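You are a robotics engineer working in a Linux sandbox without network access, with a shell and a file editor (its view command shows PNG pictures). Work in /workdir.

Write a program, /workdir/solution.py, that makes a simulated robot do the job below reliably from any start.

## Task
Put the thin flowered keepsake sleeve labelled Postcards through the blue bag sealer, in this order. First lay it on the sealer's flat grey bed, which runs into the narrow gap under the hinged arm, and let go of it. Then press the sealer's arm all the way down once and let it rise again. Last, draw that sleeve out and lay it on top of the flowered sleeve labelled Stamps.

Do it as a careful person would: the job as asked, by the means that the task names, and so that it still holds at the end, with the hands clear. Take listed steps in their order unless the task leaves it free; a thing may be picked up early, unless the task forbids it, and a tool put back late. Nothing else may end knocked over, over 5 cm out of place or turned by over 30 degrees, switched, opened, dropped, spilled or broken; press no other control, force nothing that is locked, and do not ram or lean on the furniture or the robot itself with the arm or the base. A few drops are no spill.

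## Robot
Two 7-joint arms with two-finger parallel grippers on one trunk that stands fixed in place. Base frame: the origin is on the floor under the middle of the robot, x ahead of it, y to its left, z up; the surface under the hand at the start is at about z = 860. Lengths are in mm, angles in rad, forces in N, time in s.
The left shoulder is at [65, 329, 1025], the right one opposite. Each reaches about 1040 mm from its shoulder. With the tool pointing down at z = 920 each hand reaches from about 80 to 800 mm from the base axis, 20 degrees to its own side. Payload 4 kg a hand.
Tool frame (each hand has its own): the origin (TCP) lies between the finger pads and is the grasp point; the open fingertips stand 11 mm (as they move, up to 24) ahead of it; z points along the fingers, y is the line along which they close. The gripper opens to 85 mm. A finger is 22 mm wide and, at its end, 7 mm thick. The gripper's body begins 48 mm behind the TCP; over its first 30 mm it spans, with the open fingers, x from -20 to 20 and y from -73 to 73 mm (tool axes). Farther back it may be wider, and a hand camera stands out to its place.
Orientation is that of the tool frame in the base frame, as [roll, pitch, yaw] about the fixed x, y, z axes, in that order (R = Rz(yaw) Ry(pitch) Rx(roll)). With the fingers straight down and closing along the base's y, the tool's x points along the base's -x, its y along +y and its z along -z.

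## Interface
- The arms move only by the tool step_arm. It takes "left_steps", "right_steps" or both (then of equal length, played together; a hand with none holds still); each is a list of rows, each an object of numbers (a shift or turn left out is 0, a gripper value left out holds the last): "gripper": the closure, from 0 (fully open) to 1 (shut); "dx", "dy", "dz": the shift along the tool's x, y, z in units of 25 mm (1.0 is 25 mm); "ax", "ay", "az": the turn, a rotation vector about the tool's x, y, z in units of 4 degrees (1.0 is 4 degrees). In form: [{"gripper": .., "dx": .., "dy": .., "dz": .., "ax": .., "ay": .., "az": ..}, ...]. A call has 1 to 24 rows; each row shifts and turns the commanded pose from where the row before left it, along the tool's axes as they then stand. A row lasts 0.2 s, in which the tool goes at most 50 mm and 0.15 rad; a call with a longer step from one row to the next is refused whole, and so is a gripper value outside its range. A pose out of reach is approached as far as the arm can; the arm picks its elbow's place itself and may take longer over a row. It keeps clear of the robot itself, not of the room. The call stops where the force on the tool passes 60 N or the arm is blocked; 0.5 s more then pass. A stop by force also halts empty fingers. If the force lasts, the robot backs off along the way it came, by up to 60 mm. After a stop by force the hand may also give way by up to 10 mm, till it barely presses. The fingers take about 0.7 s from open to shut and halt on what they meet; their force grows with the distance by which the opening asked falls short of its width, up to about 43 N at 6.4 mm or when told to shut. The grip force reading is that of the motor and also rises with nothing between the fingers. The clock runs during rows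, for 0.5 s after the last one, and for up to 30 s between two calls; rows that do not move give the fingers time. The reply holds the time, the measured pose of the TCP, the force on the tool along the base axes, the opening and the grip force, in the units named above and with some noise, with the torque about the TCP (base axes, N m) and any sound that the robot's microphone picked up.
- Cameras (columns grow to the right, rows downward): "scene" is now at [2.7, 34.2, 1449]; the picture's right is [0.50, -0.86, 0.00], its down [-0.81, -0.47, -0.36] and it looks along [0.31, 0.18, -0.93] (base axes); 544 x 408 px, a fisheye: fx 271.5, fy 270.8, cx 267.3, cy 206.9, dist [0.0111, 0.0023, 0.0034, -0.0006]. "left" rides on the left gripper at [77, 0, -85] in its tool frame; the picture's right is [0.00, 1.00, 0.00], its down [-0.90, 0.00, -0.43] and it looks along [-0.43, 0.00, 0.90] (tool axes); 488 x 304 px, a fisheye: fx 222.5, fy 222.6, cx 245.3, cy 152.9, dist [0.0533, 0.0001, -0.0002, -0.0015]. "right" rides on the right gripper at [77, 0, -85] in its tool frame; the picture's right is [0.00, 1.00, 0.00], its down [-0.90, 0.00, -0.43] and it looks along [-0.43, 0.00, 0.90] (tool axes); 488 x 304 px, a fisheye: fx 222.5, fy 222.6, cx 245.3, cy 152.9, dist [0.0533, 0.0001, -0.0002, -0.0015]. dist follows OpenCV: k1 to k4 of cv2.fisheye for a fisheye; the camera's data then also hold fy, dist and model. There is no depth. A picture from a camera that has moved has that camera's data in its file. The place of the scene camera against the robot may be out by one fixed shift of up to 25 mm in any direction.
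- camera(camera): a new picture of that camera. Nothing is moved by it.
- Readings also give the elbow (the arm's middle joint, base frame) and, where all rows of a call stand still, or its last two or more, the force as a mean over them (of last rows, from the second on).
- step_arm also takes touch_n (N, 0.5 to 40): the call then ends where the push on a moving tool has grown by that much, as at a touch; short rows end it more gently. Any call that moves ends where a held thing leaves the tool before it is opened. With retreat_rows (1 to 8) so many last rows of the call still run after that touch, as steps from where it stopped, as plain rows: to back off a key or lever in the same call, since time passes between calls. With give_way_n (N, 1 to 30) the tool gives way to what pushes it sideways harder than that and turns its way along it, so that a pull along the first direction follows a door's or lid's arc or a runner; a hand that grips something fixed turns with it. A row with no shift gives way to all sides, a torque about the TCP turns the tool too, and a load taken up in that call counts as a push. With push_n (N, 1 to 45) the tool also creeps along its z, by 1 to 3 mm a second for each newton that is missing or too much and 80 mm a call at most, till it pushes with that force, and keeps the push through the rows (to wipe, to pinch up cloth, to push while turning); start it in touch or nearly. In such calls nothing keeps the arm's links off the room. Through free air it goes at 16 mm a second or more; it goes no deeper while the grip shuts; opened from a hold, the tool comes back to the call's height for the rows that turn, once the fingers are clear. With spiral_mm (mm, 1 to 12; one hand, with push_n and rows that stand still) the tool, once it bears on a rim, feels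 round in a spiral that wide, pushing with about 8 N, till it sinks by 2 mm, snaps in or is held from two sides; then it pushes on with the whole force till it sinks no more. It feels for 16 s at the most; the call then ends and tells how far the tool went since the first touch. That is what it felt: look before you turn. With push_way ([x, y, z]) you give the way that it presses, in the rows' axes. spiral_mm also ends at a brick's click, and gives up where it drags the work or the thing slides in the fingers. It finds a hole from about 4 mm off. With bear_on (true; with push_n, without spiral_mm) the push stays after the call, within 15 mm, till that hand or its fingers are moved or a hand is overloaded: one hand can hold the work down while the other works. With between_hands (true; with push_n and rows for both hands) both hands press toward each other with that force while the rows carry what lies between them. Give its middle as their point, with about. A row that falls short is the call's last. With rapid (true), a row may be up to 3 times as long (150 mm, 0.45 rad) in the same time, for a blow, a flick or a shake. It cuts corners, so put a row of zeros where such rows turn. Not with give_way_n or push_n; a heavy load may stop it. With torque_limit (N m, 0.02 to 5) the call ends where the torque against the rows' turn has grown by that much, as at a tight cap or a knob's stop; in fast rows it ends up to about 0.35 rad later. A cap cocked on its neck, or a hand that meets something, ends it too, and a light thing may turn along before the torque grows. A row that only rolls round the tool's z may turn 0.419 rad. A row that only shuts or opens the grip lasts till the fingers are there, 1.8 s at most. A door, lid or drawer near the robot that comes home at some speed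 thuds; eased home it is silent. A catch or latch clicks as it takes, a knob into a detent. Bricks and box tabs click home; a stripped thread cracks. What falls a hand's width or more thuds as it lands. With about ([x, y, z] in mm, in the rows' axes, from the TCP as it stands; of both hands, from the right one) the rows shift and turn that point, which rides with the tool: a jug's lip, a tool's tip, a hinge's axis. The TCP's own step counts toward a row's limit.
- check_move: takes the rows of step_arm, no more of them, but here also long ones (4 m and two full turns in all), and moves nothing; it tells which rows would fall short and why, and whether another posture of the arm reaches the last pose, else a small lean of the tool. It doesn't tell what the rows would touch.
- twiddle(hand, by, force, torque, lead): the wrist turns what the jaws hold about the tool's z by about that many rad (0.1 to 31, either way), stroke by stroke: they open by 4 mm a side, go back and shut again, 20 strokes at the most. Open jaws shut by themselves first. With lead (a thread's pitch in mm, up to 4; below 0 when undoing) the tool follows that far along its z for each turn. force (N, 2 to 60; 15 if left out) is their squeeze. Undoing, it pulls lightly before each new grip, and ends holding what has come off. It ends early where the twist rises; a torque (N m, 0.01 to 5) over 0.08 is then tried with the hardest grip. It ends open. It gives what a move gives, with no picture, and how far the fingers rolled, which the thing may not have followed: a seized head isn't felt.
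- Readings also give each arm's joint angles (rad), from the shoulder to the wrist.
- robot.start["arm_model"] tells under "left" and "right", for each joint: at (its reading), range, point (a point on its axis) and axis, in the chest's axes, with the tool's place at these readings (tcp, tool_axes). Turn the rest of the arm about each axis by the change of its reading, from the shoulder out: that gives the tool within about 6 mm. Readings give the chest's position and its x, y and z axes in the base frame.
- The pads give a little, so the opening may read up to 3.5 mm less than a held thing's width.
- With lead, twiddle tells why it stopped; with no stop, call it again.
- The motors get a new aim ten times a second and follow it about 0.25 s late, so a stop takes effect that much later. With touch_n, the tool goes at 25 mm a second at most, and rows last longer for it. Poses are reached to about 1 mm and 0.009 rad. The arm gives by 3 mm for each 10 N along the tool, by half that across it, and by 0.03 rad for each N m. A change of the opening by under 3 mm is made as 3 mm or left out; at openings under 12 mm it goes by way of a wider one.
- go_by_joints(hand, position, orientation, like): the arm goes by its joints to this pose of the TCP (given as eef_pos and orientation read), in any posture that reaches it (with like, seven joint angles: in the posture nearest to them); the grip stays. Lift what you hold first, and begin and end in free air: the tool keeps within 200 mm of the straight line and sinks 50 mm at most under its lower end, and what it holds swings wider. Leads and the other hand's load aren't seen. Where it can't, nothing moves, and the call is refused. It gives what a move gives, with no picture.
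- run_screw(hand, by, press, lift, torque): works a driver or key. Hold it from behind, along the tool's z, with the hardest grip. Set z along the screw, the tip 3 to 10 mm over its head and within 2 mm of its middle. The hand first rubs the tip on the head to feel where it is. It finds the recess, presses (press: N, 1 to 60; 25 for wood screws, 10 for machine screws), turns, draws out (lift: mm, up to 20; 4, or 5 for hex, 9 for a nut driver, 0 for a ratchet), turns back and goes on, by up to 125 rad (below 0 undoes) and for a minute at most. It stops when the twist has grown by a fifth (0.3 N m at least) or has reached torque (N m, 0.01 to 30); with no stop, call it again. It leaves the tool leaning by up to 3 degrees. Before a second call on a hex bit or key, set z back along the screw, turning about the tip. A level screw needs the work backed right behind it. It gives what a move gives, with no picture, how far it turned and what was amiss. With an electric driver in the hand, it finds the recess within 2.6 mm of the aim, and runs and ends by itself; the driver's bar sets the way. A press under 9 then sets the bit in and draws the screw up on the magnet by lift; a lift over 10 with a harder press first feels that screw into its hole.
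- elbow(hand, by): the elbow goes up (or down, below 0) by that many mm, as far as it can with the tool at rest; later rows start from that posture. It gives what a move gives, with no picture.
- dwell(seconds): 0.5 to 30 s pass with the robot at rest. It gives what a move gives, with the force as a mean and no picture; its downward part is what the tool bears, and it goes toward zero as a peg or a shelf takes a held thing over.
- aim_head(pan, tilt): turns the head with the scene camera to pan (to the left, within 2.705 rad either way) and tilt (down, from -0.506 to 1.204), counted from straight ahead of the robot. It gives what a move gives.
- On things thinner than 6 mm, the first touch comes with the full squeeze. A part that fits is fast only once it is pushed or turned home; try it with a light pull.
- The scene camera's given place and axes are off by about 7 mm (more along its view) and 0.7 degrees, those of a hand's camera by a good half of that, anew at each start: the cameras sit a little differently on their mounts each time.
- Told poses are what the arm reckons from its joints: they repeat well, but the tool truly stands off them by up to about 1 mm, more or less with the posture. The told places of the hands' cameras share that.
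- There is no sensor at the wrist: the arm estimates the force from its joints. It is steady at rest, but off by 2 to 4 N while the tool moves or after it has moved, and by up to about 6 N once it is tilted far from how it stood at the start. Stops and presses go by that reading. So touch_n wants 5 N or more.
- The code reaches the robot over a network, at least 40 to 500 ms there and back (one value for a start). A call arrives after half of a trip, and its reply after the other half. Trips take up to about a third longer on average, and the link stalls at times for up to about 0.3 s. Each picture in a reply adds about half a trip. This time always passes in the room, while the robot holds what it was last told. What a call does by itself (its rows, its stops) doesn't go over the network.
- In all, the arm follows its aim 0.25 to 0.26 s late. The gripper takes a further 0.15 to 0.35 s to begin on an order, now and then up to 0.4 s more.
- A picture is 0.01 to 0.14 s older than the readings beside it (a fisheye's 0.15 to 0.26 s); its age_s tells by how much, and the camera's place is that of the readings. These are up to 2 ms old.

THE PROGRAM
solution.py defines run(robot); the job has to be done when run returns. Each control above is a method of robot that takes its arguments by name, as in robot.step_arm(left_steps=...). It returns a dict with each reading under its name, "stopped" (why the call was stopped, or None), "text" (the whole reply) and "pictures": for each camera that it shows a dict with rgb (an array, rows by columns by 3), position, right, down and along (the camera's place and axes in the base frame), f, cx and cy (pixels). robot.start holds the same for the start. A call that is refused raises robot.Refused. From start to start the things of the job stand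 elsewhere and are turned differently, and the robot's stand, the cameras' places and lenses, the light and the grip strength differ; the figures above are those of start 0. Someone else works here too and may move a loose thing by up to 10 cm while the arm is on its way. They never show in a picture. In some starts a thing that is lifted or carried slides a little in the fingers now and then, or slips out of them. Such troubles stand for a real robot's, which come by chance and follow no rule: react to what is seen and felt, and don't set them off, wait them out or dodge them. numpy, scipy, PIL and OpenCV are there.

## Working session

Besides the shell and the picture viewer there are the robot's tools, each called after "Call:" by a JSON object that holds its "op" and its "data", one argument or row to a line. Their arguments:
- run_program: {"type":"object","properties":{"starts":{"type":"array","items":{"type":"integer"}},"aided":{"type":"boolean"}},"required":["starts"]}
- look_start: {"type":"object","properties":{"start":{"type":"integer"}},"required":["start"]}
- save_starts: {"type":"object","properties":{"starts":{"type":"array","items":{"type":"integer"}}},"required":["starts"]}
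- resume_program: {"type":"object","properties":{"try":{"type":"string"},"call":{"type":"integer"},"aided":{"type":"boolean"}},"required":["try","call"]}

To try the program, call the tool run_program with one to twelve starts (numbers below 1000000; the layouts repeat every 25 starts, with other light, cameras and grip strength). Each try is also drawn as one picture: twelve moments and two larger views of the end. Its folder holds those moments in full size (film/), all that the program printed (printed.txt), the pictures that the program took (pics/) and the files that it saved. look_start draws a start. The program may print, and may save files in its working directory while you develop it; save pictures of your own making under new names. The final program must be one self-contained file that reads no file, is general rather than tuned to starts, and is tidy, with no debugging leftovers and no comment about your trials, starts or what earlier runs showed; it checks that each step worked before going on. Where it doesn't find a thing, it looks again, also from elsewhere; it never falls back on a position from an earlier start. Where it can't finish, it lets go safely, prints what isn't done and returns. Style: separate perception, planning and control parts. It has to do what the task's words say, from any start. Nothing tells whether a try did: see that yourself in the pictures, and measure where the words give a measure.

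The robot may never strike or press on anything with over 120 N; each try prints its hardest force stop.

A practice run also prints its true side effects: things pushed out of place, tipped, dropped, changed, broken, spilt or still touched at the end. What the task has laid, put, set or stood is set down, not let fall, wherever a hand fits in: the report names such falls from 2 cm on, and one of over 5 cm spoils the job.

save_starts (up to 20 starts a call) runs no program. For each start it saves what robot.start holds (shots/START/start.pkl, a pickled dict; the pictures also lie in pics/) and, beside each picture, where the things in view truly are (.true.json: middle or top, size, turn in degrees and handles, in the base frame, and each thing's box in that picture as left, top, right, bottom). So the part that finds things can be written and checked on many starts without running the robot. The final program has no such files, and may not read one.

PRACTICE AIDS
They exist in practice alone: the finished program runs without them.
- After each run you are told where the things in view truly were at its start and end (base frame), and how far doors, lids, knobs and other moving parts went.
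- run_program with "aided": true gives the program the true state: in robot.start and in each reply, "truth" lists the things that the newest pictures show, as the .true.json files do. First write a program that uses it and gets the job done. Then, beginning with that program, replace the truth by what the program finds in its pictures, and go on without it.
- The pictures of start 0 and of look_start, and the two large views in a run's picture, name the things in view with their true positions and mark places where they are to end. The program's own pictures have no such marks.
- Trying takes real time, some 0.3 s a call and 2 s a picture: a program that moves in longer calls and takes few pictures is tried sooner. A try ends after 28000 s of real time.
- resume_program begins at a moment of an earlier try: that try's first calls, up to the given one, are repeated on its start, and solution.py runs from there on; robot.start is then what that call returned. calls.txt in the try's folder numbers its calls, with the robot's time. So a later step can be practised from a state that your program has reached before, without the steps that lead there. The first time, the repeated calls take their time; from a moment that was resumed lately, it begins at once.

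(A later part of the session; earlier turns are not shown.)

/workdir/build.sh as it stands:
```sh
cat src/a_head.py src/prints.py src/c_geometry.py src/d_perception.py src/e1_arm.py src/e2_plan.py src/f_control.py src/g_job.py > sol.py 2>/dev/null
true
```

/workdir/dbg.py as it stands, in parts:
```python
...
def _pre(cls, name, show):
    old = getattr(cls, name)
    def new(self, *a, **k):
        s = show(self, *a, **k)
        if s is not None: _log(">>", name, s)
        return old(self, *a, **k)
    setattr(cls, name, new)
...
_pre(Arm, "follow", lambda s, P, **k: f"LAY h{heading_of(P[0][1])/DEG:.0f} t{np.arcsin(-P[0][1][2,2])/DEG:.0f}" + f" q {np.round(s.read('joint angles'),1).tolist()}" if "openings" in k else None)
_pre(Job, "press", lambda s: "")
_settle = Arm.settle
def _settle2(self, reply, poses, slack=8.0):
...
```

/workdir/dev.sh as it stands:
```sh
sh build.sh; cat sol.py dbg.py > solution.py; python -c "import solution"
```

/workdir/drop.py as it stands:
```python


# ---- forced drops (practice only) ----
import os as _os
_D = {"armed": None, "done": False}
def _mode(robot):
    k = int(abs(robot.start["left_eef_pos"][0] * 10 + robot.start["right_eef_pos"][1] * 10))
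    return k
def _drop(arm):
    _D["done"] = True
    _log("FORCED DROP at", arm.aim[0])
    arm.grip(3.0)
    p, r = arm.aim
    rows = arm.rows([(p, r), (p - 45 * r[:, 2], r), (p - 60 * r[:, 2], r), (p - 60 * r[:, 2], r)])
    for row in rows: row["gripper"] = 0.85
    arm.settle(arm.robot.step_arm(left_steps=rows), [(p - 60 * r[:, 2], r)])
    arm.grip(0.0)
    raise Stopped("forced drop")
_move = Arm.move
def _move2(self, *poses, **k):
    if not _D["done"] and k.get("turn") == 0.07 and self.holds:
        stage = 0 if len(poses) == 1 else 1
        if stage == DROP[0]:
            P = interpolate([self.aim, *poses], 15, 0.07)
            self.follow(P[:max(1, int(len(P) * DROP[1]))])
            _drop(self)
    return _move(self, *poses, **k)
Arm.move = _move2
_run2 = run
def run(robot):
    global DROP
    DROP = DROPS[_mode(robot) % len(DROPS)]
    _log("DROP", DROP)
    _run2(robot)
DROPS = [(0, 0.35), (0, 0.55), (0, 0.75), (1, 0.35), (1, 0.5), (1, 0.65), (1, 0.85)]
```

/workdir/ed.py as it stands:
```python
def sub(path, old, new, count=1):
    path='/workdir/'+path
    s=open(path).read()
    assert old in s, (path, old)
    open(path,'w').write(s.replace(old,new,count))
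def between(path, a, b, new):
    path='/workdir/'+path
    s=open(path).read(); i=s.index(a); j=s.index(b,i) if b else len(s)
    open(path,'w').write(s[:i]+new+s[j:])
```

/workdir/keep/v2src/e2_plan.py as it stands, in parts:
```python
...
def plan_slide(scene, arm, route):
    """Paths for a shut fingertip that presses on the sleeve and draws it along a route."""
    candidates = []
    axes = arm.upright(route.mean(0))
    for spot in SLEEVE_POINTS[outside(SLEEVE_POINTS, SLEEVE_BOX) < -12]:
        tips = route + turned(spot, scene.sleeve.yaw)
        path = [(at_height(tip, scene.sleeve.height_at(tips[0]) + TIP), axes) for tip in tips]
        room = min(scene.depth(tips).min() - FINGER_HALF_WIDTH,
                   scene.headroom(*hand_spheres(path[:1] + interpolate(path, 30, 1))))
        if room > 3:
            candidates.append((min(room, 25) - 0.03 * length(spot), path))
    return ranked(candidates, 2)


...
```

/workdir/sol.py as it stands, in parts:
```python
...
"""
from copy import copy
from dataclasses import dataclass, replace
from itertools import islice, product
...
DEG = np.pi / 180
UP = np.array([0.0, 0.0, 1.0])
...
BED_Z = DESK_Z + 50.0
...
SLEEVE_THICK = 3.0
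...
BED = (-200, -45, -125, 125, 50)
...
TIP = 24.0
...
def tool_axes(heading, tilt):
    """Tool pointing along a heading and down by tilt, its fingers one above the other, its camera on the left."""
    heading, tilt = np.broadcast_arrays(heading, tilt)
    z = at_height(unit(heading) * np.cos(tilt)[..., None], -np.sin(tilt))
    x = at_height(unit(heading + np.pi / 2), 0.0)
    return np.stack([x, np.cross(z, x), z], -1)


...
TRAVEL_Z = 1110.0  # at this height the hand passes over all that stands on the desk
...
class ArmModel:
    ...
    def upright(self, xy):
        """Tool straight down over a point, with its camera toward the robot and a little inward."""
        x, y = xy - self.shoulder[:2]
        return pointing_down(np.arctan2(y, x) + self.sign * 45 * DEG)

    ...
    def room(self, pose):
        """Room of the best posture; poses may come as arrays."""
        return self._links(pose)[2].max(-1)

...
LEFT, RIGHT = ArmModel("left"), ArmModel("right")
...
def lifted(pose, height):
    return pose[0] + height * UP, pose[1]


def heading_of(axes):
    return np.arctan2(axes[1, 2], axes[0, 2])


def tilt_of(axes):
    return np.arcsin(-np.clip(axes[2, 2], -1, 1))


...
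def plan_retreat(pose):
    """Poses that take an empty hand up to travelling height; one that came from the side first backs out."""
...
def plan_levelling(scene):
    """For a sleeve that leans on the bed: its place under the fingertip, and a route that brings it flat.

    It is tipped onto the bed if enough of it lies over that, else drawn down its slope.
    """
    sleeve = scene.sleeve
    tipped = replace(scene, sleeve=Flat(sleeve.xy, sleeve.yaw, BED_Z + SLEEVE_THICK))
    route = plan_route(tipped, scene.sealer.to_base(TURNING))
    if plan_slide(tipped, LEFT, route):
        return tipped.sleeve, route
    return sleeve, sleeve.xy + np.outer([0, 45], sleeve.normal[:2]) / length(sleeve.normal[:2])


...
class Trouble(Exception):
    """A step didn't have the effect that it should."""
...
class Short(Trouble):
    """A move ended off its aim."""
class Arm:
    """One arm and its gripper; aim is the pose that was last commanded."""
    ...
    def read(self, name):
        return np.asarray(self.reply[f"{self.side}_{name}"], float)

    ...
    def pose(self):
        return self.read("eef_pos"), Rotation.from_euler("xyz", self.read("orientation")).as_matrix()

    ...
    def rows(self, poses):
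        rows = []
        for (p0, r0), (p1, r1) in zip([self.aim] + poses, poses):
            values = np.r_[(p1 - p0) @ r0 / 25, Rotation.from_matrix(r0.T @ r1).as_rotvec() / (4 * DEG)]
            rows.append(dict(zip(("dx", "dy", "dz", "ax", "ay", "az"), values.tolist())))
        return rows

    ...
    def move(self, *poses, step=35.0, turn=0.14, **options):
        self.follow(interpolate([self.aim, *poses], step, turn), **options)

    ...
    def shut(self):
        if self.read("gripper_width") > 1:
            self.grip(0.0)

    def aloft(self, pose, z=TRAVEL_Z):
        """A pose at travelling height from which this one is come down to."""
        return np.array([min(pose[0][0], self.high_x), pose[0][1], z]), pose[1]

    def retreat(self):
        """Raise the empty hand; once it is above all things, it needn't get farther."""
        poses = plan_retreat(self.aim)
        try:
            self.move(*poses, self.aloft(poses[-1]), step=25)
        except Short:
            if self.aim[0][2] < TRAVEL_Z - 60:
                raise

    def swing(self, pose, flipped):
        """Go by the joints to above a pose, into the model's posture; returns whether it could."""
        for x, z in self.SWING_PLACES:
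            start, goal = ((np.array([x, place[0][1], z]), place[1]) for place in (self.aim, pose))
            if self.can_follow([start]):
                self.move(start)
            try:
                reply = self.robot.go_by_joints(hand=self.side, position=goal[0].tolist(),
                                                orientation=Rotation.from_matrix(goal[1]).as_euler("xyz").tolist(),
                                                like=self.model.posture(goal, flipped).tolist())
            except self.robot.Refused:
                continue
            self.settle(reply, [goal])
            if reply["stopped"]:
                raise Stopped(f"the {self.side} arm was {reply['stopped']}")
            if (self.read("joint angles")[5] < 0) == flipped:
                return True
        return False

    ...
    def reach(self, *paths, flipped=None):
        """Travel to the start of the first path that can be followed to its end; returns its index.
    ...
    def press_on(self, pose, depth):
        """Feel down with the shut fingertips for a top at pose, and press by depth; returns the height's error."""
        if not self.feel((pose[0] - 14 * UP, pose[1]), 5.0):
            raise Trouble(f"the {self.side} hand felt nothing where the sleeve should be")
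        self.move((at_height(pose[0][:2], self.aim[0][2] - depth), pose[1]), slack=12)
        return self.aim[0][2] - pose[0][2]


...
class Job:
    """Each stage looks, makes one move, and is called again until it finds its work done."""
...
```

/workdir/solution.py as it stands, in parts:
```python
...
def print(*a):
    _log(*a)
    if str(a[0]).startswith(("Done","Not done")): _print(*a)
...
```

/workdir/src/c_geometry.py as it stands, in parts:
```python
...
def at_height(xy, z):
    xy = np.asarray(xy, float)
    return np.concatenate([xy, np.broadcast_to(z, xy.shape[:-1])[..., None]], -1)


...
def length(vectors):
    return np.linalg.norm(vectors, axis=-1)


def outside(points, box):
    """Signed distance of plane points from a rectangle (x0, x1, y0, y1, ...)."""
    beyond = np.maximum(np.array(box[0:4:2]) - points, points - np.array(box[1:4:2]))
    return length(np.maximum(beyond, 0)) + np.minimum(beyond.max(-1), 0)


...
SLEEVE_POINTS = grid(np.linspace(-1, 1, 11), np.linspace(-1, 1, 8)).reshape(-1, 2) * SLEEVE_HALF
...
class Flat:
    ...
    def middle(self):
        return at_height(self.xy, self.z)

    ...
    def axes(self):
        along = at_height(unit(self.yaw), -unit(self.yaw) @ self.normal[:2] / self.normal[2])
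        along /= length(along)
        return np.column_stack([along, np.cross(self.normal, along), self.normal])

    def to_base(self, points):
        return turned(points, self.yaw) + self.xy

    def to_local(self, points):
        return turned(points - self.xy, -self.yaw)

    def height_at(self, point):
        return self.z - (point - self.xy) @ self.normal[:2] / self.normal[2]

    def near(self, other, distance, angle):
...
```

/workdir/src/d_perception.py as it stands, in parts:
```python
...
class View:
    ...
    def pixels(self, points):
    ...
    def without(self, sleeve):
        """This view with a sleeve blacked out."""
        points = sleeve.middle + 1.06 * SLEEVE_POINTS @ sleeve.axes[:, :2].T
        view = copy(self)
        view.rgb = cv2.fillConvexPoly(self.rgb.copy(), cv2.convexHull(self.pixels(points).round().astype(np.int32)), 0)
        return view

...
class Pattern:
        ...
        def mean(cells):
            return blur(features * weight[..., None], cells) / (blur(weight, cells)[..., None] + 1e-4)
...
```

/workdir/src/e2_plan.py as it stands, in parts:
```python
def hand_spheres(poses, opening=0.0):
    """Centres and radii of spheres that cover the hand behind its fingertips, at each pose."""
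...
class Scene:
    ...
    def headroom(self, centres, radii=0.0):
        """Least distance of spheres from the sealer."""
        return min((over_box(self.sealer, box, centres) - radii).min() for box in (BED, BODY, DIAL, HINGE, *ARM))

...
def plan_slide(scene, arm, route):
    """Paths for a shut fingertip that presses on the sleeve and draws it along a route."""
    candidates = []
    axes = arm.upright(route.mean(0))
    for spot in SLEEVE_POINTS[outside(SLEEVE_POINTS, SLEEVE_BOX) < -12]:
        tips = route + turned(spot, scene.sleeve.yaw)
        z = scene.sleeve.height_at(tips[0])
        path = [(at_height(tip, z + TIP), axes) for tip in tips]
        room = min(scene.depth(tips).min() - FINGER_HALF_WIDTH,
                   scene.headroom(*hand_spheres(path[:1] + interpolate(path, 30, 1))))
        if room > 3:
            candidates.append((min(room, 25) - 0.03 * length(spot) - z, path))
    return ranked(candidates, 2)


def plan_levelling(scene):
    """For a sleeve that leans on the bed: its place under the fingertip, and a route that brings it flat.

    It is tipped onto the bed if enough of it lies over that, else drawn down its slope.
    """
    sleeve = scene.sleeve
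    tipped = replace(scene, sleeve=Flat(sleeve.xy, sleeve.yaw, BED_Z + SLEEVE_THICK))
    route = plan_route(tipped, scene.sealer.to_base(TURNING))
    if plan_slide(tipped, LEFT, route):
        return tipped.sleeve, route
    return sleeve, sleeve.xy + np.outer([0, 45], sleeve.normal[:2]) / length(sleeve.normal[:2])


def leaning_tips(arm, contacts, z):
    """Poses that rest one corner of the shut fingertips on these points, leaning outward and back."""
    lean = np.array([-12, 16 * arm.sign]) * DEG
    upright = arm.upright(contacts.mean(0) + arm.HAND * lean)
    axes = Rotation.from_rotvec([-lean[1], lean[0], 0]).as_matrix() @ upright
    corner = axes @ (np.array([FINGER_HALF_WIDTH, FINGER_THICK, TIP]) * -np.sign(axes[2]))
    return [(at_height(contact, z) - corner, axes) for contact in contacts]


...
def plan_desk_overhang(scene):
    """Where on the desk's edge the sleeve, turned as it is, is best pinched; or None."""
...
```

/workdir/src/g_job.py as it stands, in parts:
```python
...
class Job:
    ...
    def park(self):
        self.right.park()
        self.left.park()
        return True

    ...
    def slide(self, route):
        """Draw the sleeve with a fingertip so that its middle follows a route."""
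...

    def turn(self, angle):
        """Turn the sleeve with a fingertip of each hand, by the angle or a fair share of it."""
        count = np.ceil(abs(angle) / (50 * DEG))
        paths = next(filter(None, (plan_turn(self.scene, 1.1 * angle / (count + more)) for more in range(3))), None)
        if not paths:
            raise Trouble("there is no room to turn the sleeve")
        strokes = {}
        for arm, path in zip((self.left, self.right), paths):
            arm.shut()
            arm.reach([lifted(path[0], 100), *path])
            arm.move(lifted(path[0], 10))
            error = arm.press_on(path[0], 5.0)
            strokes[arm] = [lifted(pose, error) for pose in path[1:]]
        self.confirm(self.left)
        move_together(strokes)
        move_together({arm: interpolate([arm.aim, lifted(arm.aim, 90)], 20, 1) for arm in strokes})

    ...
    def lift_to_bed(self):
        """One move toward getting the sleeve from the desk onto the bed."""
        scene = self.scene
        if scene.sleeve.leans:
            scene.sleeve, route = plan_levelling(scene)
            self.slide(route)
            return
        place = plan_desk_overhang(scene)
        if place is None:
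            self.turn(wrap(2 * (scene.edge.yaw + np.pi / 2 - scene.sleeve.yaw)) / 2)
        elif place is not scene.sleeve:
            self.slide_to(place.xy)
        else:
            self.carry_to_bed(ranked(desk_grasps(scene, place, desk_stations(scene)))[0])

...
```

```bash
cd /workdir && for s in 0 1 9 3 12 2 4 15; do echo "== $s"; grep -A14 'FORCED' runs/029_start$s/log.txt | grep -v swing | cut -c1-150 | head -12; done
```

```text
== 0
113#74 FORCED DROP at [201. 135. 949.]
119#77 Trouble: forced drop.
138#85     TRUE keepsa(222,216,861 y94 t0)
138#85 observe (222,215,863 y93) sealer (510,193,910 y-1)
138#85 >> carry_to_bed [-78.  49.] h79
156#94 pinch w 2.9 q [1.5, 1.1, 0.0, 1.6, 0.3, 1.8, 1.7]
160#97     TRUE keepsa(222,224,938 y95 t6)
160#97 in_hand None expected (222,216,940 y94 t6)
176#106     TRUE keepsa(350,211,911 y77 t0)
176#106 observe (349,210,913 y77) sealer (511,192,910 y-1)
176#106 >> slide [383. 194.]
195#120     TRUE keepsa(383,195,911 y77 t0)
== 1
90#63 FORCED DROP at [172. 131. 947.]
96#66 Trouble: forced drop.
97#67 SHORT left [147.  63. 953.] [ 260.   39. 1110.] [1.6, 1.0, -0.0, 1.5, 0.4, 2.0, 1.8]
97#67 While backing off: the left arm fell short of its aim.
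99#69 SHORT left [147.  63. 953.] [ 260.   27. 1110.] [1.6, 1.0, -0.0, 1.5, 0.4, 2.0, 1.8]
99#69 Trouble: the left arm fell short of its aim.
100#70 SHORT left [147.  63. 953.] [ 260.   27. 1110.] [1.6, 1.0, -0.0, 1.5, 0.4, 2.0, 1.8]
100#70 While backing off: the left arm fell short of its aim.
102#72 SHORT left [147.  63. 953.] [ 260.   27. 1110.] [1.6, 1.0, -0.0, 1.5, 0.4, 2.0, 1.8]
102#72 Trouble: the left arm fell short of its aim.
103#73 SHORT left [147.  63. 953.] [ 260.   27. 1110.] [1.6, 1.0, -0.0, 1.5, 0.4, 2.0, 1.8]
103#73 While backing off: the left arm fell short of its aim.
== 9
106#69 FORCED DROP at [206. 155. 948.]
112#72 Trouble: forced drop.
132#81     TRUE keepsa(174,207,861 y-85 t0)
132#81 observe (175,207,863 y-85) sealer (460,195,910 y-0)
132#81 >> carry_to_bed [ 73. -52.] h80
150#90 pinch w 2.7 q [1.5, 1.1, -0.1, 1.6, 0.2, 1.9, 1.6]
154#93     TRUE keepsa(176,213,939 y-86 t6)
154#93 in_hand None expected (175,207,941 y-85 t6)
171#102     TRUE keepsa(302,222,911 y-106 t0)
171#102 observe (303,222,913 y-105) sealer (460,195,910 y-0)
171#102 >> slide [332. 195.]
190#116     TRUE keepsa(329,196,911 y-105 t0)
== 3
353#275 FORCED DROP at [ 318.  145. 1055.]
358#278 Trouble: forced drop.
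367#285     TRUE keepsa(290,89,911 y-10 t0)
370#289 observe (291,89,913 y-10) sealer (461,94,910 y-0)
370#289 >> slide [310. 200.]
378#296     TRUE keepsa(291,88,911 y-10 t0)
386#302     TRUE keepsa(310,197,911 y-9 t0)
386#302 observe (311,198,913 y-10) sealer (461,97,910 y-0)
386#302 >> slide [310. 202.]
399#315     TRUE keepsa(310,200,911 y-10 t0)
399#315 observe (311,201,913 y-10) sealer (461,97,910 y-0)
401#317 find stamps (336,-269,863 y166)
== 12
350#263 FORCED DROP at [360. 112. 980.]
355#266 Trouble: forced drop.
364#273     TRUE keepsa(359,-127,861 y-21 t0) keepsa(359,26,890 y0 t26)
367#277 search ('Postcards',) ['(355,27,898 y-1 t27)']
371#281 observe (358,27,900 y-1 t26) sealer (513,196,910 y-0)
376#285 find stamps (359,-125,863 y-21)
376#285 stamps_moved False (359,-123,863 y-22)
376#285 >> slide [358. -18.]
386#292     TRUE keepsa(359,27,890 y0 t26)
392#298 observe (358,27,900 y-1 t27) sealer (513,196,910 y-0)
398#302 find stamps (359,-125,863 y-21)
398#302 stamps_moved False (359,-123,863 y-22)
== 2
350#264 FORCED DROP at [308. -36. 980.]
355#267 Trouble: forced drop.
379#277     TRUE keepsa(307,238,911 y-4 t0)
379#277 observe (307,237,913 y-4) sealer (459,147,910 y-0)
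379#277 >> slide [307. 251.]
390#285     TRUE keepsa(308,237,911 y-4 t0)
395#291     TRUE keepsa(308,248,911 y-4 t0)
395#291 observe (308,248,913 y-4) sealer (459,148,910 y-0)
397#293 find stamps (389,-224,863 y-170)
397#293 stamps_moved False (389,-224,863 y-170)
397#293 >> carry_to_stamps 
420#305 pinch w 2.6 q [-0.8, 0.9, -0.0, 2.0, -0.7, 1.6, 1.4]
== 4
413#269 FORCED DROP at [ 296. -224.  980.]
418#272 Trouble: forced drop.
431#279     TRUE keepsa(292,-244,864 y-12 t1)
443#286 search ('Postcards',) ['(288,-240,863 y-13)']
443#286 observe (288,-240,863 y-13) sealer (505,142,910 y-1)
446#288 find stamps (272,-347,863 y129)
446#288 stamps_moved False (273,-347,863 y129)
446#288 >> slide [ 273. -347.]
466#301     TRUE keepsa(276,-351,864 y-12 t0)
466#301 search ('Postcards',) ['(270,-346,863 y-13)']
466#301 observe (270,-346,863 y-13) sealer (505,142,910 y-1)
469#303 find stamps None
== 15
297#212 FORCED DROP at [ 407.  -24. 1025.]
302#215 Trouble: forced drop.
329#224     TRUE keepsa(405,-65,863 y-17 t1)
333#228 search ('Postcards',) ['(410,-67,863 y-17)']
333#228 observe (410,-67,863 y-17) sealer (563,142,910 y-0)
334#230 find stamps (541,-144,863 y169)
334#230 stamps_moved False (540,-144,863 y169)
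334#230 >> slide [ 540. -144.]
344#237     TRUE keepsa(406,-65,863 y-17 t1)
355#243     TRUE keepsa(537,-143,864 y-18 t0)
355#243 search ('Postcards',) ['(545,-144,863 y-17)']
355#243 observe (545,-144,863 y-17) sealer (563,142,910 y-0)
```

View /workdir/runs/029_start12/film.png

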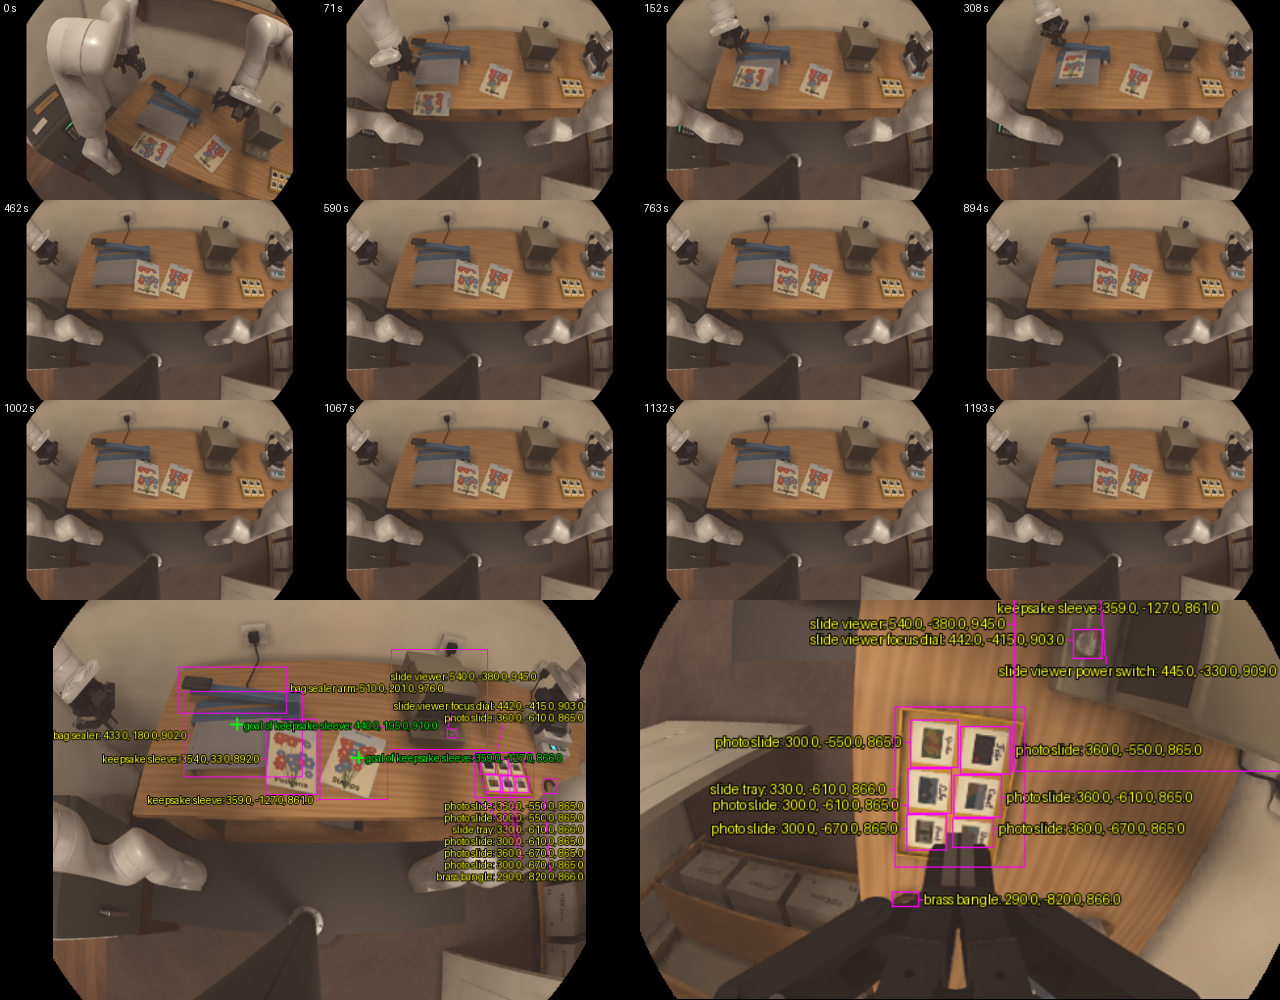

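```bash
cd /workdir && python - <<'E'
from ed import *
sub('src/e2_plan.py','''    It is tipped onto the bed if enough of it lies over that, else drawn down its slope.
''','''    It is tipped onto the bed once enough of it lies over that, and till then pushed up its slope.
''')
sub('src/e2_plan.py','''sleeve.xy + np.outer([0, 45], sleeve.normal[:2])''','''sleeve.xy - np.outer([0, 22], sleeve.normal[:2])''')
E
sh build.sh; sed -n 62,68p runs/029_start1/calls.txt | cut -c1-200; sed -n 262,268p runs/029_start12/calls.txt | cut -c1-160
cat sol.py > solution.py; cat >> solution.py <<'E'

def run(robot):
    arm = Arm(robot, LEFT)
    p, r = arm.aim
    print(p, heading_of(r)/DEG, tilt_of(r)/DEG, arm.read("joint angles"), LEFT.room(arm.aim))
    def t(name, poses):
        rep = robot.check_move(left_steps=arm.rows(poses))
        print(name, (rep.get("left hand would fall short") or "ok")[:230])
    t("plan", plan_retreat(arm.aim))
    t("up", [lifted(arm.aim, 60), lifted(arm.aim, 150)])
    t("ahead", [(p + 40 * r[:, 2] + 30 * UP, r)] + plan_retreat((p + 40 * r[:, 2] + 30 * UP, r)))
    t("x", [(p + [100, 0, 150], r)])
    t("tilt", [(p, tool_axes(heading_of(r), 30*DEG))])
E
```

```text
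62 89.2 s check_move
63 90.5 s step_arm
64 92.0 s step_arm
65 94.1 s step_arm
66 96.0 s step_arm
67 97.2 s step_arm
68 98.3 s step_arm
262 345.9 s check_move
263 350.4 s step_arm
264 351.8 s step_arm
265 353.5 s step_arm
266 355.3 s step_arm
267 357.2 s step_arm
268 358.1 s step_arm
```

Call:
{"op": "resume_program", "data": {
  "try": "029_start1",
  "call": 66
}}

```text
start 1: the program ran to its end; ended at 97 s after 5 calls; force stops 0; side effects: sleeve is still touched; sleeve doesn't lie flat; picture: runs/030_start1/film.png
truly, at the start (base frame, mm): keepsake sleeve middle [190.0, 68.0, 861.0], turned -180.0 degrees; bag sealer bed top [390.0, 95.0, 910.0], turned 90.0 degrees; bag sealer arm middle [460.0, 101.0, 976.0], turned to -0.0 degrees (shut 0.0, open 16.0); keepsake sleeve middle [306.0, -199.0, 861.0], turned 98.0 degrees; bag sealer middle [382.0, 80.0, 902.0], turned -90.0 degrees; bag sealer timer dial middle [406.0, -55.0, 884.0], turned to 0.0 degrees (shut 0.0, open 120.0); slide viewer power switch middle [395.0, -430.0, 909.0], turned to -0.0 degrees (shut 0.0, open 40.0); bag sealer cord middle [639.0, 87.0, 875.0]; small carton middle [620.0, -120.0, 1560.0], turned -89.0 degrees; bag sealer plug middle [738.0, 80.0, 970.0], turned -90.0 degrees
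truly, at the end (base frame, mm): keepsake sleeve middle [111.0, 159.0, 794.0], turned -180.0 degrees; bag sealer bed top [390.0, 95.0, 910.0], turned 90.0 degrees; bag sealer arm middle [460.0, 101.0, 976.0], turned to -0.0 degrees (shut 0.0, open 16.0); keepsake sleeve middle [306.0, -199.0, 861.0], turned 98.0 degrees; slide viewer focus dial middle [392.0, -515.0, 903.0], turned to 0.0 degrees (shut 0.0, open 180.0); slide viewer power switch middle [395.0, -430.0, 909.0], turned to -0.0 degrees (shut 0.0, open 40.0); slide viewer middle [490.0, -480.0, 945.0], turned -90.0 degrees; photo slide middle [310.0, -650.0, 865.0], turned -90.0 degrees; photo slide middle [250.0, -650.0, 865.0], turned -90.0 degrees; bag sealer timer dial middle [406.0, -55.0, 884.0], turned to 0.0 degrees (shut 0.0, open 120.0); bag sealer middle [382.0, 80.0, 902.0], turned -90.0 degrees; photo slide middle [310.0, -710.0, 865.0], turned -90.0 degrees; slide tray middle [280.0, -710.0, 866.0], turned 90.0 degrees; photo slide middle [250.0, -710.0, 865.0], turned -90.0 degrees; photo slide middle [310.0, -770.0, 865.0], turned -90.0 degrees; photo slide middle [250.0, -770.0, 865.0], turned -90.0 degrees
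truly, parts that move: bag sealer arm turns from 0 (shut) to 16 (open) degrees: -0 at the start, -0 to -0 on the way, -0 at the end; bag sealer timer dial turns from 0 (shut) to 120 (open) degrees: 0 at the start, 0 to 0 on the way, 0 at the end; slide viewer power switch turns from 0 (shut) to 40 (open) degrees: -0 at the start, -0 to -0 on the way, -0 at the end; slide viewer focus dial turns from 0 (shut) to 180 (open) degrees: 0 at the start, 0 to 0 on the way, 0 at the end
[151.3  75.2 954. ] 69.69578533996815 6.199601354624003 [1.599 1.026 0.003 1.491 0.368 2.051 1.789] -6.75539768246696
plan row 1 (row 1: the arm would meet the other arm; short by 25.0 mm and 0.209 rad; another posture of the arm reaches the last pose)
up row 1, 2 (row 1: the arm would meet the robot's body; short by 51.0 mm and 0.0 rad; another posture of the arm reaches the last pose)
ahead ok
x row 1 (row 1: the arm would meet the robot's body; short by 159.0 mm and 0.0 rad; no clear posture reaches the last pose from here; it does with the tool turned by [-0.244, 0.087, 0.0] rad about the base axes)
tilt ok
```

```bash
cd /workdir && python - <<'E'
from ed import *
between('src/f_control.py','    def retreat(self):','    def swing(','''    def retreat(self):
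        """Raise the empty hand above all things; where it has no room to back out first, directly."""
        poses = plan_retreat(self.aim)
        for way in (poses, poses[-1:]):
            with suppress(Short):
                self.move(*way, self.aloft(way[-1]), step=25)
            if self.aim[0][2] > TRAVEL_Z - 60:
                return
        raise Short(f"the {self.side} arm can't rise")

''')
sub('src/a_head.py','from copy import copy\n','from contextlib import suppress\nfrom copy import copy\n')
E
sh build.sh; cat sol.py > solution.py; cat >> solution.py <<'E'

def run(robot):
    arm = Arm(robot, LEFT)
    arm.retreat()
    print(arm.pose[0], arm.read("joint angles"))
E
```

```text
(no output)
```

Call:
{"op": "resume_program", "data": {
  "try": "029_start1",
  "call": 66
}}

```text
start 1: the program ran to its end; ended at 100 s after 2 calls; force stops 0; side effects: sleeve is still touched; sleeve doesn't lie flat; sleeve does not stay where it was left; picture: runs/031_start1/film.png
truly, at the start (base frame, mm): keepsake sleeve middle [190.0, 68.0, 861.0], turned -180.0 degrees; bag sealer bed top [390.0, 95.0, 910.0], turned 90.0 degrees; bag sealer arm middle [460.0, 101.0, 976.0], turned to -0.0 degrees (shut 0.0, open 16.0); keepsake sleeve middle [306.0, -199.0, 861.0], turned 98.0 degrees; bag sealer middle [382.0, 80.0, 902.0], turned -90.0 degrees; bag sealer timer dial middle [406.0, -55.0, 884.0], turned to 0.0 degrees (shut 0.0, open 120.0); slide viewer power switch middle [395.0, -430.0, 909.0], turned to -0.0 degrees (shut 0.0, open 40.0); bag sealer cord middle [639.0, 87.0, 875.0]; small carton middle [620.0, -120.0, 1560.0], turned -89.0 degrees; bag sealer plug middle [738.0, 80.0, 970.0], turned -90.0 degrees
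truly, at the end (base frame, mm): keepsake sleeve middle [110.0, 159.0, 793.0], turned -180.0 degrees; bag sealer arm middle [460.0, 101.0, 976.0], turned to -0.0 degrees (shut 0.0, open 16.0); keepsake sleeve middle [306.0, -199.0, 861.0], turned 98.0 degrees; slide viewer focus dial middle [392.0, -515.0, 903.0], turned to 0.0 degrees (shut 0.0, open 180.0); slide viewer power switch middle [395.0, -430.0, 909.0], turned to -0.0 degrees (shut 0.0, open 40.0); slide viewer middle [490.0, -480.0, 945.0], turned -90.0 degrees; photo slide middle [310.0, -650.0, 865.0], turned -90.0 degrees; photo slide middle [250.0, -650.0, 865.0], turned -90.0 degrees; bag sealer middle [382.0, 80.0, 902.0], turned -90.0 degrees; photo slide middle [310.0, -710.0, 865.0], turned -90.0 degrees; slide tray middle [280.0, -710.0, 866.0], turned 90.0 degrees; photo slide middle [250.0, -710.0, 865.0], turned -90.0 degrees; photo slide middle [310.0, -770.0, 865.0], turned -90.0 degrees; photo slide middle [250.0, -770.0, 865.0], turned -90.0 degrees; slide viewer plug middle [738.0, -600.0, 970.0], turned -90.0 degrees
truly, parts that move: bag sealer arm turns from 0 (shut) to 16 (open) degrees: -0 at the start, -0 to -0 on the way, -0 at the end; bag sealer timer dial turns from 0 (shut) to 120 (open) degrees: 0 at the start, 0 to 0 on the way, 0 at the end; slide viewer power switch turns from 0 (shut) to 40 (open) degrees: -0 at the start, -0 to -0 on the way, -0 at the end; slide viewer focus dial turns from 0 (shut) to 180 (open) degrees: 0 at the start, 0 to 0 on the way, 0 at the end
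[ 260.4   40.5 1111.6] [ 1.169  0.311 -0.054  1.367  0.298  1.798  2.285]
```

```bash
cd /workdir && sh dev.sh
```

```text
(no output)
```

Call:
{"op": "resume_program", "data": {
  "try": "029_start12",
  "call": 268,
  "aided": true
}}

```text
start 12: the program ran to its end; ended at 979 s after 561 calls; force stops 0; side effects: sleeve doesn't lie flat; picture: runs/032_start12/film.png
truly, at the start (base frame, mm): keepsake sleeve middle [240.0, 167.0, 861.0], turned -180.0 degrees; bag sealer bed top [440.0, 195.0, 910.0], turned 90.0 degrees; bag sealer arm middle [510.0, 201.0, 976.0], turned to -0.0 degrees (shut 0.0, open 16.0); keepsake sleeve middle [359.0, -125.0, 861.0], turned -112.0 degrees; bag sealer timer dial middle [456.0, 45.0, 884.0], turned to 0.0 degrees (shut 0.0, open 120.0); bag sealer middle [432.0, 180.0, 902.0], turned -90.0 degrees; slide viewer power switch middle [445.0, -330.0, 909.0], turned to -0.0 degrees (shut 0.0, open 40.0); slide viewer middle [540.0, -380.0, 945.0], turned -90.0 degrees; slide viewer focus dial middle [442.0, -415.0, 903.0], turned to 0.0 degrees (shut 0.0, open 180.0); bag sealer cord middle [689.0, 186.0, 875.0]
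truly, at the end (base frame, mm): keepsake sleeve middle [339.0, 27.0, 890.0], turned -90.0 degrees; bag sealer bed top [440.0, 195.0, 910.0], turned 90.0 degrees; bag sealer arm middle [510.0, 201.0, 976.0], turned to -0.0 degrees (shut 0.0, open 16.0); keepsake sleeve middle [359.0, -127.0, 861.0], turned -111.0 degrees; photo slide middle [360.0, -550.0, 865.0], turned -90.0 degrees; photo slide middle [300.0, -550.0, 865.0], turned -90.0 degrees; slide tray middle [330.0, -610.0, 866.0], turned 90.0 degrees; photo slide middle [360.0, -610.0, 865.0], turned -90.0 degrees; photo slide middle [300.0, -610.0, 865.0], turned -90.0 degrees; slide viewer focus dial middle [442.0, -415.0, 903.0], turned to 0.0 degrees (shut 0.0, open 180.0); photo slide middle [360.0, -670.0, 865.0], turned -90.0 degrees; photo slide middle [300.0, -670.0, 865.0], turned -90.0 degrees; slide viewer power switch middle [445.0, -330.0, 909.0], turned to -0.0 degrees (shut 0.0, open 40.0); slide viewer middle [540.0, -380.0, 945.0], turned -90.0 degrees; bag sealer middle [433.0, 180.0, 902.0], turned -90.0 degrees; brass bangle middle [290.0, -820.0, 866.0], turned 90.0 degrees
truly, parts that move: bag sealer arm turns from 0 (shut) to 16 (open) degrees: -0 at the start, -0 to 14.7 on the way, -0 at the end; bag sealer timer dial turns from 0 (shut) to 120 (open) degrees: 0 at the start, 0 to 0.6 on the way, 0 at the end; slide viewer power switch turns from 0 (shut) to 40 (open) degrees: -0 at the start, -0 to -0 on the way, -0 at the end; slide viewer focus dial turns from 0 (shut) to 180 (open) degrees: 0 at the start, 0 to 0 on the way, 0 at the end
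Not done: laying the sleeve on the bed; pressing the arm; laying the sleeve on the Stamps sleeve.
```

```bash
cd /workdir && ls runs | tail -3; grep -v swing $(ls -d runs/*_start12 | tail -1)/log.txt | cut -c1-140 | head -50
```

```text
030_start1
031_start1
032_start12
367#9     TRUE bag se(433,180,902 y0 t0) keepsa(359,-127,861 y-21 t0) keepsa(359,26,890 y0 t26)
367#9 search ('Postcards', 'sealer') ['(369,47,880 y-1 t27)', '(509,207,910 y-0)']
391#25 measure_sealer (513,197,910 y-0)
397#33 measure_edge (200,200,860 y-0) -0.5
400#37 calibrate_scene {'left': array([4., 2., 1.]), 'scene': array([22., -2., -4.])}
402#39 find stamps (365,-125,863 y-21)
402#39 search ('Stamps',) ['(365,-125,863 y-21)']
407#43 observe (359,27,900 y-1 t26) sealer (513,197,910 y-0)
407#43 >> slide [359.  49.]
421#56     TRUE keepsa(358,28,891 y0 t27)
421#56 observe (357,29,901 y-0 t27) sealer (513,197,910 y-0)
421#56 >> slide [357.  51.]
435#69     TRUE keepsa(357,28,891 y0 t27)
435#69 observe (356,29,900 y-0 t27) sealer (513,197,910 y-0)
435#69 >> slide [356.  51.]
444#76     TRUE keepsa(357,29,891 y0 t27)
450#82     TRUE keepsa(358,28,890 y0 t27)
450#82 observe (357,29,900 y-0 t27) sealer (513,197,910 y-0)
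450#82 >> slide [357.  51.]
464#95     TRUE keepsa(357,30,891 y0 t27)
464#95 observe (357,31,901 y-0 t27) sealer (513,197,910 y-0)
464#95 >> slide [357.  53.]
479#108     TRUE keepsa(356,29,891 y0 t27)
479#108 observe (356,30,901 y-0 t27) sealer (513,197,910 y-0)
479#108 >> slide [356.  52.]
488#115     TRUE keepsa(356,30,891 y0 t27)
493#121     TRUE keepsa(356,27,890 y0 t26)
493#121 observe (355,28,900 y-0 t26) sealer (513,197,910 y-0)
493#121 >> slide [355.  50.]
502#128     TRUE keepsa(356,27,890 y0 t27)
508#134     TRUE keepsa(355,30,891 y0 t27)
508#134 observe (355,30,901 y-0 t27) sealer (513,197,910 y-0)
508#134 >> slide [355.  52.]
522#147     TRUE keepsa(355,29,891 y0 t27)
522#147 observe (355,29,901 y-0 t27) sealer (513,197,910 y-0)
522#147 >> slide [355.  51.]
536#160     TRUE keepsa(355,28,890 y0 t27)
536#160 observe (355,28,901 y-0 t27) sealer (513,197,910 y-0)
536#160 >> slide [355.  50.]
545#167     TRUE keepsa(355,28,891 y0 t27)
551#173     TRUE keepsa(354,28,891 y0 t27)
551#173 observe (353,29,901 y-0 t27) sealer (513,197,910 y-0)
551#173 >> slide [353.  51.]
566#186     TRUE keepsa(353,27,890 y0 t27)
566#186 observe (353,28,900 y-0 t27) sealer (513,197,910 y-0)
566#186 >> slide [352.  50.]
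574#193     TRUE keepsa(353,28,890 y0 t27)
580#199     TRUE keepsa(352,27,890 y0 t27)
580#199 observe (352,28,900 y-0 t27) sealer (513,197,910 y-0)
580#199 >> slide [352.  50.]
```

```bash
cd /workdir && python - <<'E'
from ed import *
between('src/e2_plan.py','def plan_levelling(scene):','def leaning_tips','''def plan_levelling(scene):
    """A path for a shut fingertip that tips a leaning sleeve flat by its raised edge and draws it on, or None."""
    points = scene.sealer.to_local(scene.sleeve.face(0.94)[:, :2])
    spot = points[np.argmin(outside(points, BED) + 0.1 * length(points - points.mean(0)))]
    tips = scene.sealer.to_base([spot, [-95.0, 0.0]])
    path = [(at_height(tip, BED_Z + SLEEVE_THICK + TIP), LEFT.upright(tips[0])) for tip in tips]
    return path if outside(spot, BED) < 0 and scene.headroom(*hand_spheres(path)) > 3 else None


''')
sub('src/e2_plan.py','''        z = scene.sleeve.height_at(tips[0])
        path = [(at_height(tip, z + TIP), axes) for tip in tips]
''','''        path = [(at_height(tip, scene.sleeve.z + TIP), axes) for tip in tips]
''')
sub('src/e2_plan.py',''' - 0.03 * length(spot) - z, path))''',''' - 0.03 * length(spot), path))''')
sub('src/c_geometry.py','''    def height_at(self, point):
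        return self.z - (point - self.xy) @ self.normal[:2] / self.normal[2]
''','''    def face(self, scale):
        """Points in space that cover a sleeve at this place, scaled about its middle."""
        return self.middle + scale * SLEEVE_POINTS @ self.axes[:, :2].T
''')
sub('src/d_perception.py','''        points = sleeve.middle + 1.06 * SLEEVE_POINTS @ sleeve.axes[:, :2].T
        view = copy(self)
        view.rgb = cv2.fillConvexPoly(self.rgb.copy(), cv2.convexHull(self.pixels(points).round().astype(np.int32)), 0)
''','''        outline = cv2.convexHull(self.pixels(sleeve.face(1.06)).round().astype(np.int32))
        view = copy(self)
        view.rgb = cv2.fillConvexPoly(self.rgb.copy(), outline, 0)
''')
sub('src/g_job.py','''        if scene.sleeve.leans:
            scene.sleeve, route = plan_levelling(scene)
            self.slide(route)
            return
        place = plan_desk_overhang(scene)
        if place is None:
''','''        place = plan_desk_overhang(scene)
        if scene.sleeve.leans:
            self.level()
        elif place is None:
''')
sub('src/g_job.py','''    def turn(self, angle):
''','''    def level(self):
        """Get a sleeve that leans on the bed's edge flat onto the bed."""
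        arm, path = self.left, plan_levelling(self.scene)
        if not path:
            raise Trouble("the sleeve leans where a fingertip can't tip it")
        self.right.park()
        arm.shut()
        arm.reach([lifted(path[0], 100), *path])
        arm.move(lifted(path[0], 10), step=8)
        arm.move(lifted(path[1], arm.press_on(path[0], 4.0)), step=8, slack=12)
        arm.retreat()

    def turn(self, angle):
''')
sub('dbg.py','''_pre(Job, "press", lambda s: "")''','''_pre(Job, "press", lambda s: "")
_pre(Job, "level", lambda s: str((plan_levelling(s.scene) or [[None]])[0][0]))''')
E
sh dev.sh
```

```text
(no output)
```

Call:
{"op": "resume_program", "data": {
  "try": "029_start12",
  "call": 268,
  "aided": true
}}

```text
start 12: the program ran to its end; ended at 590 s after 188 calls; force stops 0; side effects: none; picture: runs/033_start12/film.png
truly, at the start (base frame, mm): keepsake sleeve middle [240.0, 167.0, 861.0], turned -180.0 degrees; bag sealer bed top [440.0, 195.0, 910.0], turned 90.0 degrees; bag sealer arm middle [510.0, 201.0, 976.0], turned to -0.0 degrees (shut 0.0, open 16.0); keepsake sleeve middle [359.0, -125.0, 861.0], turned -112.0 degrees; bag sealer timer dial middle [456.0, 45.0, 884.0], turned to 0.0 degrees (shut 0.0, open 120.0); bag sealer middle [432.0, 180.0, 902.0], turned -90.0 degrees; slide viewer power switch middle [445.0, -330.0, 909.0], turned to -0.0 degrees (shut 0.0, open 40.0); slide viewer middle [540.0, -380.0, 945.0], turned -90.0 degrees; slide viewer focus dial middle [442.0, -415.0, 903.0], turned to 0.0 degrees (shut 0.0, open 180.0); bag sealer cord middle [689.0, 186.0, 875.0]
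truly, at the end (base frame, mm): keepsake sleeve middle [362.0, -125.0, 864.0], turned -110.0 degrees; bag sealer bed top [440.0, 195.0, 910.0], turned 90.0 degrees; bag sealer arm middle [510.0, 201.0, 976.0], turned to -0.0 degrees (shut 0.0, open 16.0); keepsake sleeve middle [359.0, -127.0, 861.0], turned -111.0 degrees; photo slide middle [300.0, -550.0, 865.0], turned -90.0 degrees; photo slide middle [360.0, -550.0, 865.0], turned -90.0 degrees; slide tray middle [330.0, -610.0, 866.0], turned 90.0 degrees; photo slide middle [300.0, -610.0, 865.0], turned -90.0 degrees; photo slide middle [360.0, -610.0, 865.0], turned -90.0 degrees; slide viewer focus dial middle [442.0, -415.0, 903.0], turned to 0.0 degrees (shut 0.0, open 180.0); photo slide middle [300.0, -670.0, 865.0], turned -90.0 degrees; photo slide middle [360.0, -670.0, 865.0], turned -90.0 degrees; slide viewer power switch middle [445.0, -330.0, 909.0], turned to -0.0 degrees (shut 0.0, open 40.0); slide viewer middle [540.0, -380.0, 945.0], turned -90.0 degrees; bag sealer middle [433.0, 180.0, 902.0], turned -90.0 degrees; brass bangle middle [290.0, -820.0, 866.0], turned 90.0 degrees
truly, parts that move: bag sealer arm turns from 0 (shut) to 16 (open) degrees: -0 at the start, -0 to 14.7 on the way, -0 at the end; bag sealer timer dial turns from 0 (shut) to 120 (open) degrees: 0 at the start, 0 to 0.6 on the way, 0 at the end; slide viewer power switch turns from 0 (shut) to 40 (open) degrees: -0 at the start, -0 to -0 on the way, -0 at the end; slide viewer focus dial turns from 0 (shut) to 180 (open) degrees: 0 at the start, 0 to 0 on the way, 0 at the end
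Done.
```

```bash
cd /workdir && grep -v swing $(ls -d runs/*_start12 | tail -1)/log.txt | cut -c1-140 | sed -n 8,40p
```

```text
407#43 observe (359,26,900 y-1 t27) sealer (513,198,910 y-0)
407#43 >> level [360.  81. 937.]
424#54     TRUE keepsa(406,132,911 y-10 t0)
427#58 observe (407,134,913 y-10) sealer (513,198,910 y-1)
427#58 >> slide [385. 199.]
441#71     TRUE keepsa(384,198,911 y-10 t0)
441#71 observe (386,200,913 y-10) sealer (514,196,910 y-0)
441#71 >> turn 10
459#83     TRUE keepsa(386,199,911 y-9 t0)
472#93     TRUE keepsa(388,200,911 y-1 t0)
472#93 observe (390,202,913 y-1) sealer (514,196,910 y-0)
472#93 >> slide [442. 221.]
486#106     TRUE keepsa(439,218,911 y-1 t0)
486#106 observe (441,220,913 y-1) sealer (511,197,910 y-1)
489#110 observe (441,220,913 y-1) sealer (511,197,910 y-1)
489#110 >> press 
510#128 press ok True
516#137 observe (441,220,913 y-1) sealer (511,197,910 y-1)
516#137 >> slide [360. 302.]
531#150     TRUE keepsa(359,298,911 y-1 t0)
531#150 observe (360,300,913 y-2) sealer (514,196,910 y-0)
533#152 find stamps (365,-125,863 y-21)
533#152 stamps_moved False (365,-125,863 y-21)
533#152 >> carry_to_stamps 
554#164 pinch w 2.7 q [-0.8, 1.0, 0.0, 1.8, -0.7, 1.7, 1.4]
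564#169     TRUE keepsa(358,-136,928 y-19 t42)
564#169 in_hand (359,-135,932 y-20 t42) expected (365,-119,947 y-20 t42)
565#171 find stamps None
565#171 find stamps (358,-123,863 y-21)
565#171 stamps_moved False (365,-125,863 y-21)
570#175     TRUE keepsa(364,-121,928 y-19 t42)
570#175 in_hand (365,-120,932 y-20 t42) expected (365,-120,932 y-20 t42)
572#177 find stamps None
```

```bash
cd /workdir
cp sol.py keep/v3.py; rm -rf keep/v3src; cp -r src keep/v3src; sh dev.sh
```

```text
(no output)
```

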